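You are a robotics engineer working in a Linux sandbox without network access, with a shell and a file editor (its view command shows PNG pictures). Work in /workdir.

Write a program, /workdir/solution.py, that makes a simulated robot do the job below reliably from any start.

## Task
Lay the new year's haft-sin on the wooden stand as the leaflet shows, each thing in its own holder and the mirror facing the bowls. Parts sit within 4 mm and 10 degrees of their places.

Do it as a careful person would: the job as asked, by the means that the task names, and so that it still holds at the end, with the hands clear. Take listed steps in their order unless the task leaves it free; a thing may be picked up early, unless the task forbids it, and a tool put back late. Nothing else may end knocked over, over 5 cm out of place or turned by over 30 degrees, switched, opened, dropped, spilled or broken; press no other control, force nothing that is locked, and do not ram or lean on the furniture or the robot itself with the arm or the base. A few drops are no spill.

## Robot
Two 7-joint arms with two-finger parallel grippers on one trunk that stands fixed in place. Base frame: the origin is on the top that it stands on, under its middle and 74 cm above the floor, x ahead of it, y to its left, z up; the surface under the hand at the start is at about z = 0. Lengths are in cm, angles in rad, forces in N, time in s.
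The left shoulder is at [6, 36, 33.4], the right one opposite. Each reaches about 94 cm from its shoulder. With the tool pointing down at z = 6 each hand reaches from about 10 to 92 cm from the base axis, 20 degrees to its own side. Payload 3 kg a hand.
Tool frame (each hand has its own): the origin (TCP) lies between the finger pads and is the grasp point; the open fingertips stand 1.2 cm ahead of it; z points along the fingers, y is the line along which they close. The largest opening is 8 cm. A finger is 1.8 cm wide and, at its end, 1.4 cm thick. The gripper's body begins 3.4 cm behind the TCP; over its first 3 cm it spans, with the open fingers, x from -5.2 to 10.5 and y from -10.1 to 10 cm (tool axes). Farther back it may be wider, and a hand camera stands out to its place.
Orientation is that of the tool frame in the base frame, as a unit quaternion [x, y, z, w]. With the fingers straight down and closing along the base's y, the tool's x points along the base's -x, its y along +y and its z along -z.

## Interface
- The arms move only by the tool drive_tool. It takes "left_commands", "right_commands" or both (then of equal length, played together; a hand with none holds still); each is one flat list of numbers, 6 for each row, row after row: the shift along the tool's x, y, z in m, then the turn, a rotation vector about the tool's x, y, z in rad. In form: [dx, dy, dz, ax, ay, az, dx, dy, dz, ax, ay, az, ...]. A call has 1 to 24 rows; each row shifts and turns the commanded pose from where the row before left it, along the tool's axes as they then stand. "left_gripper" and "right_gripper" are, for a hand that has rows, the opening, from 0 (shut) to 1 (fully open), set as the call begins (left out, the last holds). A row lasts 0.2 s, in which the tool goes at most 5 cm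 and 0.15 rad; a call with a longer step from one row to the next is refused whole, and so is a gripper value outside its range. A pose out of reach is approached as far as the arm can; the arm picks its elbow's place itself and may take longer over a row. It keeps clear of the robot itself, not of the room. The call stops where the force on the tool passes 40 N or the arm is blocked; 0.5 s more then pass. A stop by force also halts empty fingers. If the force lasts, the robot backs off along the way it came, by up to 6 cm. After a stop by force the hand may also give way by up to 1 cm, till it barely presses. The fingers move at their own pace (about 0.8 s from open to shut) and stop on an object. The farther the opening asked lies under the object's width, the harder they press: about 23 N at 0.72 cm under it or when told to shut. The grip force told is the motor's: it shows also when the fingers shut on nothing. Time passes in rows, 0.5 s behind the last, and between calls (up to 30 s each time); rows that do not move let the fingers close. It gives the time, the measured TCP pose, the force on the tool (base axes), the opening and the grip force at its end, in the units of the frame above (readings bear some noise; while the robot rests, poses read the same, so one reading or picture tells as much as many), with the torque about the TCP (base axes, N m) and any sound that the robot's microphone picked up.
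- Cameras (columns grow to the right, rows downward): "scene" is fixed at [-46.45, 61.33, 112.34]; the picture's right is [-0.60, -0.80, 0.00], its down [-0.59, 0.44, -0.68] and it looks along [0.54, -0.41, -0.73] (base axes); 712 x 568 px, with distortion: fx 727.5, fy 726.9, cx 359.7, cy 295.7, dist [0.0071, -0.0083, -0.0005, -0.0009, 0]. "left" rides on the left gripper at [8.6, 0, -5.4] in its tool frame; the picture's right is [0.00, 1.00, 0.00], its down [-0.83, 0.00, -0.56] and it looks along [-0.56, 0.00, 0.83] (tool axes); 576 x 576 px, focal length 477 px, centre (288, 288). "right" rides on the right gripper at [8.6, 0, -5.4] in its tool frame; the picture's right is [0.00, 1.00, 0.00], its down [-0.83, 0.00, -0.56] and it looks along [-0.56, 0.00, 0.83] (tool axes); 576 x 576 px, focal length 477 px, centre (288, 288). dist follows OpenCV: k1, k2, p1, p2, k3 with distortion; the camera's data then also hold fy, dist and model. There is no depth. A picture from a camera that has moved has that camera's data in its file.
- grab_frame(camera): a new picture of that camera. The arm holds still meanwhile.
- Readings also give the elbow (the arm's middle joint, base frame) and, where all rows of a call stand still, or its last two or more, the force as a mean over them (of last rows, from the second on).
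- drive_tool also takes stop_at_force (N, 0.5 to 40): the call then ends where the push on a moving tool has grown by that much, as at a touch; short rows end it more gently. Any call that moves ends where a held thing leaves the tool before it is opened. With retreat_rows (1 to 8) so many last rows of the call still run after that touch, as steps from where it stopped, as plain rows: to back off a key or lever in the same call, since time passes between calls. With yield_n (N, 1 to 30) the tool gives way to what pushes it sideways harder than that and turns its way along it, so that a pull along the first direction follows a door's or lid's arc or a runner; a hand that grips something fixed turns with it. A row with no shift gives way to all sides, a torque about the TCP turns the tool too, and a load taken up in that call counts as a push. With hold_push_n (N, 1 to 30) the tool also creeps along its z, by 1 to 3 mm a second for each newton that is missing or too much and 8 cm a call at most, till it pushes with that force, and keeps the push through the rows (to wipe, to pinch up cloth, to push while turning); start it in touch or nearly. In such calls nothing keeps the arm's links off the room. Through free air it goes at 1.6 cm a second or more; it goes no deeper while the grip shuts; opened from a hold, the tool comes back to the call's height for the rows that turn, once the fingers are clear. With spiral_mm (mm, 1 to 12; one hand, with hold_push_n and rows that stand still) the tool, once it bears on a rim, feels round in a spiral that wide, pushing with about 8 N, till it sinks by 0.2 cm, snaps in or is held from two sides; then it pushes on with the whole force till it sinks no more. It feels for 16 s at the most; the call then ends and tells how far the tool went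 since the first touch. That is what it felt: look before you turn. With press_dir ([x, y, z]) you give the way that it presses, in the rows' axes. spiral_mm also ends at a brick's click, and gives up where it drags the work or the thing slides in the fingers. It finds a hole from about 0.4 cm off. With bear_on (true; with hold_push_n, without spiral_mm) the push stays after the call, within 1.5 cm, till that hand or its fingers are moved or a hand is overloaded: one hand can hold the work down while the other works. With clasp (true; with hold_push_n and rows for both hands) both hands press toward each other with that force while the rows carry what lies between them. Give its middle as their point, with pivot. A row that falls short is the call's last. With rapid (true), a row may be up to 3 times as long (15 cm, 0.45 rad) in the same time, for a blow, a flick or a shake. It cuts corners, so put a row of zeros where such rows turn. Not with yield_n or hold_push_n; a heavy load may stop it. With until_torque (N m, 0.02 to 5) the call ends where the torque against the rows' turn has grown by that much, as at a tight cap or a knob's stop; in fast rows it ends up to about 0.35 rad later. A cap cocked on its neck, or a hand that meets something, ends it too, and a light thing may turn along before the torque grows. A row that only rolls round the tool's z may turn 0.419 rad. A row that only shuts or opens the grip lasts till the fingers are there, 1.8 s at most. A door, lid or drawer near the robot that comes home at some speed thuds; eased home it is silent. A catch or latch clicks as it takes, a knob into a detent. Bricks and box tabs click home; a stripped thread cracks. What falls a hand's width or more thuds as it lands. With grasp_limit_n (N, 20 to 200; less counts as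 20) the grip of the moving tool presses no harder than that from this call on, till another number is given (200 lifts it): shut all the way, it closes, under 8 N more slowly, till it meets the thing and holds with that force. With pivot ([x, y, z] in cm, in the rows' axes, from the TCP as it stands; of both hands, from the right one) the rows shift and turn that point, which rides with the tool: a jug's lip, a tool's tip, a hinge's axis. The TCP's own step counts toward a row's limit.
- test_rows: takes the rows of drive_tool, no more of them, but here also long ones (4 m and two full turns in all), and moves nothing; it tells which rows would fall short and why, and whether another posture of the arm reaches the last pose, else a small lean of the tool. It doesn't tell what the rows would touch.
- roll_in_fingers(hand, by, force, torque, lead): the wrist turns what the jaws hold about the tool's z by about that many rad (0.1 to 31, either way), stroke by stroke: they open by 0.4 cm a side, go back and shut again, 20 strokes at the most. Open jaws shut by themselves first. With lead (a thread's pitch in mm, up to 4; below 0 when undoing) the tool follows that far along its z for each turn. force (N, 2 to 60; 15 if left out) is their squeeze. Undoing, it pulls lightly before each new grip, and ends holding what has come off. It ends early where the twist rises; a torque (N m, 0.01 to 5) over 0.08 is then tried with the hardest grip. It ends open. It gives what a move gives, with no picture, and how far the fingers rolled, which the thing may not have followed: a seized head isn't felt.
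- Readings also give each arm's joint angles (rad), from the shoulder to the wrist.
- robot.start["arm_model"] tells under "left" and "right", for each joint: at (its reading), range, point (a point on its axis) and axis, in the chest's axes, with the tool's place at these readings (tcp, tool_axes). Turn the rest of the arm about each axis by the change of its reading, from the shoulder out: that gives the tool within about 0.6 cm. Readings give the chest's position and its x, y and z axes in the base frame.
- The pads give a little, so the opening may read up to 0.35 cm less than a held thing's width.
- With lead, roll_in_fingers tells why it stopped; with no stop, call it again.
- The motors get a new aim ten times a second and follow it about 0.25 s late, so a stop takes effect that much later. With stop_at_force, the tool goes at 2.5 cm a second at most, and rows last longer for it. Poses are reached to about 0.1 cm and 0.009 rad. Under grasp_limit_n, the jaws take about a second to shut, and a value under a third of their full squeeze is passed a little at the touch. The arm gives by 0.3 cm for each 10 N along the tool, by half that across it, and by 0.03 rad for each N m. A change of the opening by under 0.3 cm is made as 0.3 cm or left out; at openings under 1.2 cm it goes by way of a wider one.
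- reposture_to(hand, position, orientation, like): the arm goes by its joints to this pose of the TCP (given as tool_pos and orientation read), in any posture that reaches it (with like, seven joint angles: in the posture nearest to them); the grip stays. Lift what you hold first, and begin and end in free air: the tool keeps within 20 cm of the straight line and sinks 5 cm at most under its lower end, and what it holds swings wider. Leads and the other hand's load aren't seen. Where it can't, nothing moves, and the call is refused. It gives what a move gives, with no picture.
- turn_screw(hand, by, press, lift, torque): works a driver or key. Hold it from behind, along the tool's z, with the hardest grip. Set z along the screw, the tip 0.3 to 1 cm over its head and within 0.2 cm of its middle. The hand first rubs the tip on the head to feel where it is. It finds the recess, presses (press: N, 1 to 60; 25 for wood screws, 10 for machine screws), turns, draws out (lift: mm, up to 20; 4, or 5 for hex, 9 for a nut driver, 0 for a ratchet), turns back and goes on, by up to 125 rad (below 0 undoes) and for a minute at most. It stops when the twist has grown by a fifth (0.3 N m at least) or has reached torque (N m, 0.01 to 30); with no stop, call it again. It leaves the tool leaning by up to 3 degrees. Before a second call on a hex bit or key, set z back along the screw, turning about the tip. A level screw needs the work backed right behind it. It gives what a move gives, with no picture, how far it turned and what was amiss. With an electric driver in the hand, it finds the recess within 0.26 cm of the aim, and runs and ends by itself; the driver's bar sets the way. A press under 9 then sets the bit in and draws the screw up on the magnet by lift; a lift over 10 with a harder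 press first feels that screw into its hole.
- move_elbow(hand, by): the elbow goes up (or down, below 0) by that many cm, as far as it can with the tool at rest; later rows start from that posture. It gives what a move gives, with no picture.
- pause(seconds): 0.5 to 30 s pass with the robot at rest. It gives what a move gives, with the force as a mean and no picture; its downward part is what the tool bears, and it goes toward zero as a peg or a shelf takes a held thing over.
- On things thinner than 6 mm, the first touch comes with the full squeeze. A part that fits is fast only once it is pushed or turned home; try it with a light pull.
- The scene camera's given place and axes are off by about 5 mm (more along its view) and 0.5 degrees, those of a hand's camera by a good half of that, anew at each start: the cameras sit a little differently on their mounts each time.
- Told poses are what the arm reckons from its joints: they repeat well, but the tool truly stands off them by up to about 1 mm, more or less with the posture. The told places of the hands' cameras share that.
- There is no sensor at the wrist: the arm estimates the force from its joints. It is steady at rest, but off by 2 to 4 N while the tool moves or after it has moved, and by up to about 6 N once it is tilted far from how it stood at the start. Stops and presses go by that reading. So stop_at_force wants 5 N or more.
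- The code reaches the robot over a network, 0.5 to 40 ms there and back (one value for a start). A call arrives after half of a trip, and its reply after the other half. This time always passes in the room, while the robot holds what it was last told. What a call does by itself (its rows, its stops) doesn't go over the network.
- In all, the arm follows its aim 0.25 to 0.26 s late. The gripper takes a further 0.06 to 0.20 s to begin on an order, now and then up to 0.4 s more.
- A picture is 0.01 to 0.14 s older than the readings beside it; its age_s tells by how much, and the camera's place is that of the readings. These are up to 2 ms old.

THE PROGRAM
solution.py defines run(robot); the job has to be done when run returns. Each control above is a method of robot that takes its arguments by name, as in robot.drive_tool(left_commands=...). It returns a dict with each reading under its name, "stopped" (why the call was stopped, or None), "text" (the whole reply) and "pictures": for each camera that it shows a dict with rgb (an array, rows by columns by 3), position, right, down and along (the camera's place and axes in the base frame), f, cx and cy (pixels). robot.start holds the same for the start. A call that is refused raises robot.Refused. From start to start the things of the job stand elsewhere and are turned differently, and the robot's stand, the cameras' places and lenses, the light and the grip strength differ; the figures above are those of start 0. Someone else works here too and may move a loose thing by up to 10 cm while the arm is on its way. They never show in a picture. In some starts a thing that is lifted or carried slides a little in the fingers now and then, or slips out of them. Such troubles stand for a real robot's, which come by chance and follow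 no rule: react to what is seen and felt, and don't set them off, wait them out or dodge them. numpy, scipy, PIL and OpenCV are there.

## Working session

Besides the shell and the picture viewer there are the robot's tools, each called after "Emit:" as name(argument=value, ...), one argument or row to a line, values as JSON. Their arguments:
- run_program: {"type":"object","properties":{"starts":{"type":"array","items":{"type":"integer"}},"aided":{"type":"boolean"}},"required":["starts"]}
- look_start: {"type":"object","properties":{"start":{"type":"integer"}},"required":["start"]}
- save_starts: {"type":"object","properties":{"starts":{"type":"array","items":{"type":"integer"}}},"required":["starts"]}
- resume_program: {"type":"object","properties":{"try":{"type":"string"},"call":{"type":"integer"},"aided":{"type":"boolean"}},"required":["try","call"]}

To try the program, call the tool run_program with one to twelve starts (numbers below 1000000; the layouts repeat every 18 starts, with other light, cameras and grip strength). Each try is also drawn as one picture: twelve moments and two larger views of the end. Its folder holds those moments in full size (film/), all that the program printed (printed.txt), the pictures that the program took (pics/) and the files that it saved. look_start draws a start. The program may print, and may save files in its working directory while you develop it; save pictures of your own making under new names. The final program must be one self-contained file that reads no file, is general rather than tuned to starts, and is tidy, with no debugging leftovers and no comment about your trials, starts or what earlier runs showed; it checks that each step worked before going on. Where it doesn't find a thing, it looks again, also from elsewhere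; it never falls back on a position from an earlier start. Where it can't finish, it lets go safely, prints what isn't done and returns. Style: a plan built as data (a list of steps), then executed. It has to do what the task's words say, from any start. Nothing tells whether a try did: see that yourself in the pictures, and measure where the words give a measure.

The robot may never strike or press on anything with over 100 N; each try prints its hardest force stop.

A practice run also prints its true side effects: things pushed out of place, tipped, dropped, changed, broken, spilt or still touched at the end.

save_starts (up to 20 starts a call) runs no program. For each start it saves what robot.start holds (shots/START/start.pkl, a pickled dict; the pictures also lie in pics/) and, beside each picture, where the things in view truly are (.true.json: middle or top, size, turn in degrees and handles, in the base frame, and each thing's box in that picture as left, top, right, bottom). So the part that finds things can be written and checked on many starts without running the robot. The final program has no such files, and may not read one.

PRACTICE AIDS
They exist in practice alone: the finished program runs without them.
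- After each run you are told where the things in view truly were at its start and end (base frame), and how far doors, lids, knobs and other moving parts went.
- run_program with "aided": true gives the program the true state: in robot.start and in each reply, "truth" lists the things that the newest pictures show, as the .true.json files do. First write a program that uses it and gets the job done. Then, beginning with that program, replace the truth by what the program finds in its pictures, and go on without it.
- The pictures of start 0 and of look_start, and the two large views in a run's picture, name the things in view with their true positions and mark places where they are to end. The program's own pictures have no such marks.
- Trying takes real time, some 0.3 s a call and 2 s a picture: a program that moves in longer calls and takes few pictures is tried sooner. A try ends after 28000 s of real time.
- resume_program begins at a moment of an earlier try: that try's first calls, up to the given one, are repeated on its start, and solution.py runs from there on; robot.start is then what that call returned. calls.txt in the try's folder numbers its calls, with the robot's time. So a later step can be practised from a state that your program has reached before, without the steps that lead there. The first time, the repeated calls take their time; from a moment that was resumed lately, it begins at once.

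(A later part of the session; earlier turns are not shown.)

```bash
cd /workdir/dev; grep -v -E "refused|NO TRAVEL| stand a|sight_in_hand|watch |sits True|sits (apple|candle|wheat)" ../runs/025_start8/trace.txt | awk '/call 653/{p=1}p' | cut -c1-175 | head -50
```

```text
  TROUBLE the mirror is not under the hand t 1094.5 call 653
LAY inspect t 1094.5 call 653
  SEARCH ('mirror',) [ 40.42 -19.21   2.  ]
  FOUND [ 40.78 -19.98  10.09] tilt 2 az 176 q0.93 a0.65 err [-0.12  0.02  0.  ] truetilt 3 v 135
LAY mirror slot t 1143.3 call 688
   v[136, 137, 138] sits mirror q0.95 a0.66 change [-0.4  -0.02 -0.06 -0.03 -2.26  0.  ] tilt 2.3 err [-0.06 -0.05 -0.05] truetilt 3
  sits False mirror off [-0.4  -0.02 -0.06] tilt 2.3 q0.95
  route mirror ('right', array([ 41.06, -20.  ,  20.2 ,  89.13,   0.  ]), array([ 41.24, -20.03,  20.2 ,  90.06,   0.  ]), np.float64(3.8), 14.2, 0.0) cpu 174
   v[140] pick mirror q0.83 a0.72 change [ 0.14 -0.29 -0.   -0.   -0.5  -0.46] tilt 0.8 err [-0.22 -0.13 -0.01] truetilt 3
  held [ 0.05 -0.   14.2 ] gap 0.84
   touch miss [-0.   -0.04  0.07] gap 0.8 True
   v[143] sits mirror q0.81 a0.77 change [-0.01  0.17  0.    0.25  0.12  0.  ] tilt 0.3 err [0.03 0.14 0.  ] truetilt 0
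LAY garlic back left ring t 1208.7 call 729
  MAKE WAY
  TROUBLE no arm can bring the garlic to its place t 1208.7 call 729
LAY inspect t 1208.7 call 729
  SEARCH ('garlic',) [ 33.55 -14.65   2.  ]
  FOUND [ 34.66 -28.86   3.91] tilt 33 az -64 q0.48 a0.51 err [  1.16 -14.36   0.73] truetilt 75 v 156
  sits False apple off [ 0.12 -0.07  0.  ] tilt 0.2 q0.24
   v[144, 145, 146] sits mirror q0.65 a0.80 change [ 0.   -0.04  0.    0.01 -0.39  0.  ] tilt 0.4 err [ 0.04 -0.07  0.  ] truetilt 0
   v[160, 161, 162] sits mirror q0.79 a0.56 change [-0.08  0.02 -0.04 -0.12  0.83  0.  ] tilt 0.5 err [-0.04 -0.05 -0.04] truetilt 0
LAY garlic back left ring t 1378.9 call 805
  route garlic ('left', array([ 34.67, -28.88,  16.77, 104.09,   4.  ]), array([ 34.53, -11.54,  16.77, 148.  , -28.84]), np.float64(10.1), 2.9, np.float64(0.0)) cpu 252
   v[164] pick garlic q0.15 a0.68 change [-0.41 -0.07  0.   -0.   -0.15  1.3 ] tilt 33.3 err [  0.91 -14.02   0.73] truetilt 75
  TROUBLE the garlic is not under the hand t 1402.6 call 816
LAY inspect t 1402.6 call 816
  SEARCH ('garlic',) [ 34.66 -28.86   2.  ]
  FOUND [ 34.65 -28.83   3.97] tilt 33 az -66 q0.50 a0.50 err [  1.15 -14.33   0.78] truetilt 75 v 177
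  sits False apple off [ 0.13 -0.07 -0.  ] tilt 0.2 q0.26
   v[165, 166, 167] sits mirror q0.63 a0.79 change [ 0.01 -0.03  0.    0.09 -0.38  0.  ] tilt 0.4 err [ 0.04 -0.06  0.  ] truetilt 0
   v[181, 182, 183] sits mirror q0.94 a0.66 change [-0.04 -0.01 -0.01  0.02  0.42 -0.  ] tilt 0.1 err [ 0.   -0.07 -0.01] truetilt 0
LAY garlic back left ring t 1550.3 call 897
  route garlic ('left', array([ 34.66, -28.86,  16.8 , 114.07,   4.  ]), array([ 34.48, -11.51,  16.8 , 148.  , -29.19]), np.float64(9.6), 2.9, np.float64(0.1)) cpu 286
   v[185] pick garlic q0.13 a0.66 change [-0.35 -0.02 -0.    0.    0.01  1.2 ] tilt 33.2 err [  0.99 -14.01   0.78] truetilt 75
  TROUBLE the garlic is not under the hand t 1575.4 call 908
LAY inspect t 1575.4 call 908
  SEARCH ('garlic',) [ 34.65 -28.83   2.  ]
  FOUND [ 34.73 -28.32   4.54] tilt 89 az -104 q0.44 a0.46 err [  1.23 -13.82   1.76] truetilt 75 v 198
   v[186, 187, 188] sits mirror q0.65 a0.77 change [-0.01  0.06  0.   -0.05 -0.37  0.  ] tilt 0.4 err [ 0.03 -0.07  0.  ] truetilt 0
   v[199, 200, 201] sits mirror q0.91 a0.64 change [-0.09  0.    0.    0.1   0.83 -0.  ] tilt 0.5 err [-0.06 -0.07  0.  ] truetilt 0
LAY garlic back left ring t 1714.5 call 978
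  MAKE WAY
  route garlic ('left', array([ 34.71, -28.36,  19.34,  88.28,  -1.  ]), array([ 56.72,  -1.58,  19.34, 440.  , -56.  ]), np.float64(25.2), 2.9, np.float64(0.0)) cpu 325
   v[203] pick garlic q0.07 a0.31 change [-0.23  0.07 -0.    0.   -0.3  -2.76] tilt 88.3 err [  1.35 -13.61   1.76] truetilt 75
  TROUBLE the garlic is not under the hand t 1744.1 call 989
LAY inspect t 1744.1 call 989
  SEARCH ('garlic',) [ 34.73 -28.32   2.  ]
  FOUND [ 33.6  -14.53   4.59] tilt 75 az -111 q1.00 a0.76 err [ 0.1  -0.03  1.79] truetilt 75 v 216
   v[204, 205, 206] sits mirror q0.60 a0.74 change [-0.03  0.08  0.    0.03 -0.24  0.  ] tilt 0.2 err [ 0.01 -0.04  0.  ] truetilt 0
   v[217, 218, 219] sits mirror q0.89 a0.62 change [-0.11 -0.04 -0.05 -0.14  1.11  0.  ] tilt 0.9 err [-0.11 -0.08 -0.05] truetilt 0
```

```bash
cd /workdir; ls dev; wc -l dev/p*.py dev/hs.py; cat dev/wrapper.py; cat dev/build.sh
```

```text
[ctx9] bowls: real play ~0.1-0.12, first touch enters only 60%; garlic topples if released on rim. prior z (from grasp) good to 0.05, fitted z/tilt is noise; bottom touch <0.15, rim >0.4. t_touch.py/t_touch2.py stats
[ctx9] other 025 issues: s13 garlic lost at (32,34) search very long; s9 left arm NO TRAVEL to PARKED from [-0.24 1.08 1.86 2.39 -1.67 1.93 -0.98]; right arm refusals for postures with q3~1.3,q2~-1.2; s8 garlic search matched apple
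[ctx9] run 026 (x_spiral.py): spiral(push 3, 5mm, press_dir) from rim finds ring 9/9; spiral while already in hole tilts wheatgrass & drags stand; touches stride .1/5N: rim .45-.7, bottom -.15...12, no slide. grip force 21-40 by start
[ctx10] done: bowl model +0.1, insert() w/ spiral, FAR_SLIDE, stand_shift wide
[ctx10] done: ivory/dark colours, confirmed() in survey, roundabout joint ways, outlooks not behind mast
__pycache__
a.png
a.txt
b.png
b.txt
ba.py
ba1.npy
ba1.py
ba2.py
ba3.py
bak9
base.py
build.sh
devlib.py
dump.py
ed.py
fallen.pkl
fallen_fit.pkl
fx.pkl
fx_old.pkl
h1.pkl
h2.pkl
hs.py
hs_old.py
kin.py
lay.pkl
leaf.py
m0.png
m1.png
m2.png
mk_fallen.py
mk_post.py
mk_survey.py
mont.py
o1.txt
o2.txt
p1_shapes.py
p2_arm.py
p3_sight.py
p4_find.py
p5_old.txt
p5_route.py
p6_old.txt
p6_older.txt
p6_scene.py
p7_job.py
post.pkl
rect.py
shapefit.py
sheet.py
sm.sh
sv
t1.py
t_apple.py
t_back.py
t_board.py
t_c2.py
t_c3.py
t_cal.py
t_cal2.py
t_close.py
t_col.py
t_col2.py
t_colstat.py
t_comp.py
t_dbg.py
t_egg.py
t_fall.py
t_false.py
t_find.py
t_fing.py
t_foot.py
t_foot2.py
t_fplan.py
t_fwhy.py
t_g.py
t_garlic.py
t_hand2.py
t_hand3.py
t_inhand.py
t_leaf.py
t_links.py
t_mir.py
t_pad.py
t_park.py
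t_plan.py
t_post.py
t_post2.py
t_push.py
t_ref.py
t_rim.py
t_shapes.py
t_show.py
t_slid.py
t_stem.py
t_survey.py
t_touch.py
t_touch2.py
t_watch.py
t_watch2.py
t_why.py
t_zfit.py
touch.pkl
tracer.py
vis.py
wrapper.py
x_drop.py
x_spiral.py
   428 dev/p1_shapes.py
   278 dev/p2_arm.py
   246 dev/p3_sight.py
   228 dev/p4_find.py
   301 dev/p5_route.py
   243 dev/p6_scene.py
   284 dev/p7_job.py
  2008 dev/hs.py
  4016 total
import sys; sys.path.insert(0,'/workdir/dev')
from tracer import run
#!/bin/bash
cd /workdir/dev; cat p[0-9]_*.py > hs.py
```

```bash
cd /workdir/dev; cat p1_shapes.py
```

```text
"""Lay the haft-sin on its wooden stand, step by step as the leaflet shows.

The hand cameras find everything and are calibrated on the stand's rings. For each thing a
planner picks the arm and the slant of the hand that keep clear of the rest. The thing is
measured again before the grasp, in the fingers over its holder, and after it is let go.

Lengths are in cm and angles in rad; poses are 4 x 4 matrices in the base frame.
"""
from collections import Counter
from dataclasses import dataclass, replace
from itertools import islice, product

import cv2
import numpy as np
from scipy.spatial.transform import Rotation

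# ------------------------------------------------------------------------------ the plan

PLAN = [
    {"step": 2, "thing": "mirror", "holder": "slot"},
    {"step": 3, "thing": "candle", "holder": "left socket"},
    {"step": 3, "thing": "candle", "holder": "right socket"},
    {"step": 4, "thing": "wheatgrass", "holder": "back middle ring"},
    {"step": 5, "thing": "apple", "holder": "back right ring"},
    {"step": 5, "thing": "garlic", "holder": "back left ring"},
    {"step": 6, "thing": "yellow egg", "holder": "right cup"},
    {"step": 6, "thing": "blue egg", "holder": "left cup"},
    {"step": 7, "thing": "samanu", "holder": "second front ring"},
    {"step": 7, "thing": "sumac", "holder": "first front ring"},
    {"step": 8, "thing": "vinegar", "holder": "fifth front ring"},
    {"step": 8, "thing": "oleaster", "holder": "fourth front ring"},
    {"step": 8, "thing": "coins", "holder": "third front ring"},
]

# ------------------------------------------------------------------------------ geometry

UP = np.array([0.0, 0.0, 1.0])
DEG = np.pi / 180


def pose(place=(0, 0, 0), turn=(0, 0, 0)):
    """The pose with this origin, turned by a rotation vector."""
    out = np.eye(4)
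    out[:3, :3] = cv2.Rodrigues(np.array(turn, float))[0]
    out[:3, 3] = place
    return out


def moved(frame, points):
    """Points of one frame, or of a stack of frames, in the frame above."""
    return points @ np.swapaxes(frame[..., :3, :3], -1, -2) + frame[..., None, :3, 3]


def shifted(frame, by):
    out = frame.copy()
    out[..., :3, 3] += by
    return out


def heading(frame):
    return np.arctan2(frame[1, 0], frame[0, 0])


def tilt(frame):
    return np.arccos(np.clip(frame[2, 2], -1, 1))


def azimuth(frame):
    """The way that a frame is tilted."""
    return np.arctan2(frame[1, 2], frame[0, 2])


def lies(frame):
    return tilt(frame) > 12 * DEG


def unit(vectors):
    return vectors / np.linalg.norm(vectors, axis=-1, keepdims=True)


def wrapped(angle):
    return (angle + np.pi) % (2 * np.pi) - np.pi


def turn_between(a, b):
    """The rotation vector, in the axes of pose a, that takes it to pose b."""
    return Rotation.from_matrix(a[:3, :3].T @ b[:3, :3]).as_rotvec()


def turn_onto(a, b):
    """The least rotation vector that takes direction a to direction b."""
    axis = np.cross(a, b)
    return axis * np.arctan2(np.linalg.norm(axis), a @ b) / max(np.linalg.norm(axis), 1e-9)


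def tool_pose(stance):
    """Tool poses with level jaws for stances (x, y, z, yaw, lean).

    At no lean the fingers point down; a lean over zero lowers the camera's side.
    """
    stance = np.asarray(stance, float)
    cy, sy = np.cos(stance[..., 3]), np.sin(stance[..., 3])
    cl, sl = np.cos(stance[..., 4]), np.sin(stance[..., 4])
    out = np.zeros(stance.shape[:-1] + (4, 4))
    out[..., :3, 0] = np.stack([-cl * cy, -cl * sy, -sl], -1)
    out[..., :3, 1] = np.stack([-sy, cy, 0 * cy], -1)
    out[..., :3, 2] = np.stack([sl * cy, sl * sy, -cl], -1)
    out[..., :3, 3] = stance[..., :3]
    out[..., 3, 3] = 1
    return out


def grid(xs, ys, zs):
    return np.stack(np.meshgrid(xs, ys, zs, indexing="ij"), -1).reshape(-1, 3).astype(float)


def circle(radius, z, centre=(0, 0), count=48):
    angle = np.linspace(0, 2 * np.pi, count, endpoint=False)
    return np.c_[centre[0] + radius * np.cos(angle), centre[1] + radius * np.sin(angle),
                 np.full(count, z)]


def lathe(profile, count=48):
    """Points on a turned shape, from its (radius, height) profile."""
    return np.vstack([circle(radius, z, count=count) for radius, z in profile])


def surface(profile, count=14):
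    """Points on a turned shape and the normals there; its profile runs from the foot out and up."""
    along = unit(np.gradient(np.array(profile, float), axis=0))
    return lathe(profile, count), lathe(along[:, ::-1] * (1, -1), count)


def directions(count):
    """Unit vectors, spread evenly."""
    z, angle = np.linspace(0.999, -0.999, count), 2.4 * np.arange(count)
    return np.c_[np.sqrt(1 - z * z) * np.cos(angle), np.sqrt(1 - z * z) * np.sin(angle), z]


@dataclass
class Solid:
    """A box or a cylinder about its z axis, given by half sizes, grown by a rounding."""
    frame: np.ndarray
    half: tuple
    round: bool = False
    grown: float = 0.0

    @property
    def span(self):
        """The half sizes of the box round it."""
        return np.array((self.half[0], *self.half) if self.round else self.half)

    def at(self, frame):
        return replace(self, frame=frame @ self.frame)

    def distance(self, points):
        local = np.abs((points - self.frame[:3, 3]) @ self.frame[:3, :3])
        if self.round:
            local = np.stack([np.hypot(local[..., 0], local[..., 1]), local[..., 2]], -1)
        out = local - self.half
        outside = np.sqrt(np.square(np.maximum(out, 0)).sum(-1))
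        return outside + np.minimum(out.max(-1), 0) - self.grown

    def filling(self):
        """Points about 2 cm apart that fill it."""
        points = grid(*[np.linspace(-size, size, int(size) + 2) for size in self.span])
        if self.round:
            points[:, :2] /= np.maximum(1, np.hypot(points[:, :1], points[:, 1:2]) / self.half[0])
        return moved(self.frame, points)


def box(x, y, z):
    spans = np.array([x, y, z], float)
    return Solid(pose(spans.mean(1)), tuple(np.ptp(spans, axis=1) / 2))


def post(radius, z, centre=(0, 0)):
    return Solid(pose((*centre, np.mean(z))), (radius, (z[1] - z[0]) / 2), round=True)


def ball(centre, radius):
    return Solid(pose(centre), (0, 0, 0), grown=radius)


def clearance(points, solids, radii=0.0, enough=6.0):
    """The least distance from the solids for each set of points (..., n, 3)."""
    least = np.full(points.shape[:-2], enough)
    low, high = points.reshape(-1, 3).min(0, initial=1e3), points.reshape(-1, 3).max(0, initial=-1e3)
    middle, reach = (low + high) / 2, np.linalg.norm(high - low) / 2 + np.max(radii) + enough
    for solid in solids:
        if solid.distance(middle) < reach:
            least = np.minimum(least, (solid.distance(points) - radii).min(-1))
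    return least


# ------------------------------------------------------------------------------ the things

@dataclass
class Holder:
    """A holder in the stand's frame: x towards the mirror's edge, y to the left."""
    x: float
    y: float
    top: float
    outer: float = 1.96
    inner: float = 1.68


STAND_TOP = 1.8
HOLDERS = {
    "slot": Holder(8.0, 0.0, 3.6, outer=0, inner=0),
    "left socket": Holder(7.6, 11.5, 4.2, 1.36, 1.0),
    "right socket": Holder(7.6, -11.5, 4.2, 1.36, 1.0),
    "left cup": Holder(1.8, 16.5, 3.2, 2.36, 1.92),
    "back left ring": Holder(1.3, 8.5, 2.6),
    "back middle ring": Holder(1.0, 0.0, 2.6),
    "back right ring": Holder(1.3, -8.5, 2.8, 2.96, 2.53),
    "right cup": Holder(1.8, -16.5, 3.2, 2.36, 1.92),
    "first front ring": Holder(-5.7, 16.0, 2.6),
    "second front ring": Holder(-6.4, 8.0, 2.6),
    "third front ring": Holder(-6.8, 0.0, 2.6),
    "fourth front ring": Holder(-6.4, -8.0, 2.6),
    "fifth front ring": Holder(-5.7, -16.0, 2.6),
}


def holder_outlines(holder):
    if holder.outer:
        return [circle(r, holder.top, (holder.x, holder.y)) for r in (holder.outer, holder.inner)]
    return [grid([holder.x - a, holder.x + a], [-b, b], [holder.top])
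            for a, b in ((1.15, 3.83), (0.45, 3.03))]


def board_edge(inset, z):
    corners = circle(3.1 - inset, z, count=32)
    return corners + np.copysign((7.09, 17.39, 0), corners)


def holder_solid(holder):
    if holder.outer:
        return post(holder.outer, (0, holder.top), (holder.x, holder.y))
    return box((holder.x - 1.2, holder.x + 1.2), (-3.9, 3.9), (0, holder.top))


COLOURS = {                        # hue and its leeway (degrees), saturation, brightness (logs)
    "wine": (-16, 10, (0.45, 0.98), (-2.0, -0.2)),
    "red": (-3, 7, (0.7, 1.5), (-2.0, 0.0)),
    "scarlet": (22, 15, (0.45, 1.1), (-1.6, 0.2)),
    "rust": (37, 16, (0.42, 1.2), (-2.2, 0.0)),
    "brown": (20, 30, (0.1, 0.5), (-2.4, -0.5)),
    "plum": (0, 22, (0.1, 0.35), (-2.0, -0.5)),
    "wood": (45, 18, (0.17, 0.62), (-1.9, 0.2)),
    "brass": (66, 16, (0.45, 1.1), (-1.8, 0.6)),
    "gold": (80, 13, (0.55, 1.6), (-1.6, 0.6)),
    "straw": (88, 14, (0.17, 0.52), (-0.7, 0.6)),
    "green": (123, 17, (0.4, 1.2), (-2.6, -0.4)),
    "ivory": (-35, 65, (0.025, 0.16), (-0.7, 0.9)),
    "turquoise": (186, 9, (0.4, 1.6), (-2.2, 0.2)),
    "blue": (-117, 14, (0.3, 1.1), (-1.6, 0.2)),
    "pale": (0, 180, (0.0, 0.14), (-0.75, 1.0)),
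}


@dataclass
class Kind:
    """What is known of a kind of thing, in its own frame with the origin under its foot."""
    outlines: list                 # convex point sets whose outlines show as edges
    solids: list                   # what the hand has to keep clear of
    marks: dict                    # for each colour, points that show it
    skin: dict = None              # for each colour, points and normals all over it
    rough: tuple = (0.0, 1.0)      # how much the brightness may change from mark to mark
    vivid: float = 2.2             # how much more a change of hue counts as an edge than a shadow
    crisp: float = 0.7             # the share of its outline that a good picture shows as an edge
    heap: list = ()                # convex point sets that hide some of the outlines
    tenon: list = ()               # an outline that shows only while it is lifted or lies
    bands: list = ()               # edges round it: radius, height and the normal's slope in degrees
    grip: float = 0.0              # height at which the jaws take it; 0 if it isn't to be moved
    grips: tuple = ()              # the same, to choose from, once it has fallen
    width: float = 0.0             # its width there
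    short: float = 0.0             # how far the TCP stays behind that point
    slide: tuple = (0.3, 0.1, 0, 0, 0, 0)        # how far it may come to sit off in the jaws
    leeway: float = 0.15           # how far it may be off and still go into its holder
    leans: tuple = (0, -12, -24, -36, -48, -60, 24, 36)     # leans of the hand worth trying, in degrees
    round: bool = True             # whether it is the same from all sides
    footed: bool = False           # whether it has a foot that can be felt round into its ring
    watched: bool = False          # whether it takes the other hand's camera to see how it is held
    count: int = 1
    floor: float = 0.0             # the height of its top, if other things may stand on it

    def __post_init__(self):
        self.hull = np.vstack([*self.outlines, *self.heap, *self.tenon])
        self.middle = self.hull[:, 2].max() / 2 * UP
        self.stout = self.width > 4


FOOT = [(1.46, 0.05), (1.46, 1.0)]
BOWL = [(1.7, 1.1), (2.33, 1.6), (2.7, 2.2), (2.78, 2.9), (2.8, 3.65)]
EGG = [(0.2, 0.0), (0.62, 0.08), (1.18, 0.35), (1.63, 0.77), (1.93, 1.27), (2.1, 1.84), (2.15, 2.4),
       (2.11, 2.96), (1.98, 3.54), (1.76, 4.16), (1.47, 4.65), (1.06, 5.06), (0.57, 5.32), (0.2, 5.42)]
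EGG_BANDS = [(1.88, 1.15, -25), (1.97, 1.37, -22), (1.86, 3.88, 22), (1.75, 4.15, 28)]
APPLE = [(0.92, 0.03), (1.45, 0.3), (1.92, 0.68), (2.33, 1.25), (2.61, 1.9), (2.77, 2.6), (2.81, 3.3),
         (2.6, 4.05), (2.15, 4.72), (1.6, 5.02), (1.1, 5.14)]
CANDLE = [(0.82, 0.08), (0.885, 0.15), (0.885, 8.56), (0.27, 11.15)]
MIRROR = np.array([(x * face, y * side, z) for face in (1, -1) for side in (1, -1) for x, y, z in (
    (0.33, 5.14, 2.34), (0.33, 5.14, 11.31), (0.33, 3.99, 13.56), (0.33, 0.0, 16.6),
    (0.38, 5.08, 2.4), (0.38, 5.08, 11.29), (0.38, 3.95, 13.52), (0.38, 0.0, 16.53))])
MIRROR_FRAME = np.array([(0, side * y, z) for side in (1, -1) for y, z in (
    (4.9, 4), (4.9, 6), (4.9, 8), (4.9, 10), (4.6, 12), (3.7, 13.3), (2.4, 14.3), (1.2, 15.2))])
LEAFLET_FACE = pose(turn=(0, 28 * DEG, 0))


def disc(radius, z):
    return np.vstack([circle(radius * part, z, count=count)
                      for part, count in ((0.3, 6), (0.65, 12), (1.0, 18))])


def printed(ys, zs):
    return moved(LEAFLET_FACE, grid([0], ys, zs))


def bowl(marks, heap, **more):
    glaze = surface([(0.7, 0), (1.35, 0), (1.5, 0.4), *BOWL[1:-1], (2.8, 3.35)])
    filling = surface([heap[0], np.mean(heap, 0), heap[-1], (heap[-1][0] / 2, heap[-1][1])])
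    usual = {"grip": 3.4, "grips": (2.9, 2.3), "width": 5.6, "slide": (0.3, 0.1, 0, 0, 0.06, 0),
             "footed": True}
    return Kind([lathe(BOWL)], [post(2.8, (0, 3.6)), post(heap[0][0], (0, heap[-1][1]))], marks,
                {"turquoise": glaze, next(iter(marks)): filling}, heap=[lathe(heap, 12)], tenon=[lathe(FOOT)],
                bands=[(2.8, 3.64, 90), (2.6, 3.66, 90), (*FOOT[0], -90)], **{**usual, **more})


def egg(colour, **more):
    return Kind([lathe(EGG)], [post(2.15, (0, 4.3)), post(1.5, (0, 5.5))], {colour: disc(1.0, 4.5)},
                {colour: surface(EGG)}, bands=EGG_BANDS, grip=2.6, grips=(2.4,), short=0.45,
                width=4.3, slide=(0.3, 0.1, 0, 0, 0.06, 0), **more)


KINDS = {
    "sumac": bowl({"wine": disc(2.0, 3.7)}, [(1.9, 3.7), (0.5, 4.5)]),
    "samanu": bowl({"brown": disc(2.0, 3.5)}, [(1.9, 3.5), (0.5, 3.9)]),
    "coins": bowl({"gold": disc(2.0, 3.7)}, [(1.9, 3.6), (1.0, 4.1)], rough=(0.09, 1)),
    "oleaster": bowl({"rust": disc(2.0, 3.8)}, [(2.0, 3.9), (1.0, 4.7)], rough=(0.17, 1)),
    "vinegar": bowl({"straw": disc(2.0, 3.1)}, [(1.5, 3.1), (1.5, 3.2)], rough=(0, 0.1)),
    "garlic": bowl({"ivory": disc(1.5, 4.2), "dark": circle(2.35, 3.5, count=24)},
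                   [(1.9, 3.9), (0.3, 5.7)]),
    "wheatgrass": bowl({"green": disc(1.9, 8.0)}, [(2.1, 4.2), (2.4, 8.8)],
                       crisp=0.5, grip=3.2, short=0.5, slide=(0.3, 0.1, 0.2, 0.02, 0.06, 0),
                       leans=(-62, -58), watched=True),
    "yellow egg": egg("gold", rough=(0, 0.17)),
    "blue egg": egg("blue"),
    "apple": Kind([lathe(APPLE)], [post(2.85, (0, 4.4)), post(2.0, (0, 5.2))],
                  {"scarlet": disc(2.2, 3.2)}, {"scarlet": surface(APPLE)}, rough=(0, 0.17), grip=2.8, grips=(2.9,), width=5.6),
    "candle": Kind([lathe(CANDLE, 24)], [post(0.9, (0, 9.5)), post(0.5, (0, 11))],
                   {"red": lathe([(0.5, z) for z in (4, 6, 8, 10)], 6)},
                   {"red": surface([(0.885, z) for z in np.linspace(0.2, 8.5, 8)] + [(0.6, 9.7), (0.3, 11)])},
                   grip=8.0, grips=(7.5, 6, 4.5, 3, 1.5), width=1.8, slide=(0.1, 0.05, 0.15, 0.02, 0.05, 0), leeway=0.1, count=2),
    "mirror": Kind([MIRROR],
                   [box((-0.4, 0.4), (-y, y), (0, z)) for y, z in ((5.2, 12.5), (4, 14.7), (2, 16.6))],
                   {"brass": MIRROR_FRAME + 0.8 * UP}, tenon=[grid([-0.36, 0.36], [-2.93, 2.93], [0.12, 2.34])],
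                   grip=14.2, width=0.8, slide=(0.2, 0.05, 0.15, 0.015, 0.02, 0.02), leeway=0.1,
                   round=False, watched=True, leans=(0, -12)),
    "stand": Kind([np.vstack([board_edge(0, 0.08), board_edge(0, 1.7), board_edge(0.1, STAND_TOP)]),
                   *[points for holder in HOLDERS.values() for points in holder_outlines(holder)]],
                  [box((-10.2, 10.2), (-20.5, 20.5), (0, STAND_TOP))]
                  + [holder_solid(holder) for holder in HOLDERS.values()],
                  {"wood": grid([-9, -2.5, 4.5, 9], np.linspace(-18, 18, 10), [STAND_TOP]),
                   "pale": np.vstack([grid([-12, 12], np.linspace(-18, 18, 7), [0]),
                                      grid(np.linspace(-8, 8, 5), [-22.5, 22.5], [0])])},
                  vivid=1.0, round=False, floor=STAND_TOP),
    "leaflet": Kind([printed([-21, 21], [0.6, 31]), printed([-20, 20], [10.2, 19]),
                     printed([-16.8, -3.3], [1.7, 8.6])],
                    [box((0.53 * z - 2.3, 20), (-21.5, 21.5), (0, z)) for z in range(3, 28, 3)],
                    {"wood": np.vstack([printed([-17.5, -12.5, -7.5, 3, 7, 13, 17], [12, 21]),
                                        printed([-16, -13, -10, -7, -4], [7.3]),
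                                        printed([-14, -11, -8, -6, 7, 9], [2.5])]),
                     "pale": np.vstack([printed([-18.5, -1.5, 2.5, 18], [2.5, 7.3]),
                                        printed([2, 8, 12, 18], [25.5]), printed([-9, 1, 11], [16])])},
                    vivid=1.0, round=False),
    "rack": Kind([grid([-3.5, 3.5], [-8.5, 8.5], [0, 0.8])], [box((-3.5, 3.5), (-8.5, 8.5), (0, 2.8))],
                 {"wood": grid([-2.8, -0.5, 2.8], np.linspace(-7.8, 7.8, 8), [0.8]),
                  "red": grid([-1.3], [-6.5, 6.5], [5, 7, 9]), "brass": MIRROR_FRAME + (1.8, 0, 0.8)},
                 round=False, floor=0.8),
    "egg rest": Kind([grid([-3, 3], [-7, 7], [0, 0.6])]
                     + [circle(radius, 1.9, (0, y)) for radius in (2.5, 1.95) for y in (-3.8, 3.8)],
                     [box((-3, 3), (-7, 7), (0, 0.6)), *[post(2.5, (0, 1.9), (0, y)) for y in (-3.8, 3.8)]],
                     {"wood": grid([-2.3, 2.3], np.linspace(-6.3, 6.3, 7), [0.6]),
                      "pale": np.vstack([grid([-4.5, 4.5], [-5, 0, 5], [0]),
                                         grid([-1.5, 1.5], [-8.5, 8.5], [0])])},
                     round=False, floor=0.6),
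}

TABLE = box((-200, 200), (-200, 200), (-50, 0))
WALL = [box((77.5, 200), (-200, 200), (-50, 200)),      # the wall behind the table
        box((72, 200), (-200, 200), (42, 200))]         # its window ledge
MAST = [post(2.5, (0, 130)), post(5.5, (0, 7)), box((-10, 7.6), (-3, 3), (0, 12))]


@dataclass(eq=False)
class Thing:
    name: str
    frame: np.ndarray
    quality: float = 0.0           # how well the pictures that placed it bear it out, 0 to 1
    agreed: float = 0.0            # the share of its outline that lay on edges there
    holder: str = None             # the holder that it has been put in

    @property
    def kind(self):
        return KINDS[self.name]

    @property
    def place(self):
        return self.frame[:3, 3]

    @property
    def middle(self):
        return self.place + self.frame[:3, :3] @ self.kind.middle

    def solids(self):
        return [solid.at(self.frame) for solid in self.kind.solids]


class Trouble(Exception):
    """A step did not go as it should; it is worth another attempt."""


class DeadEnd(Exception):
    """The job can't be finished."""
```

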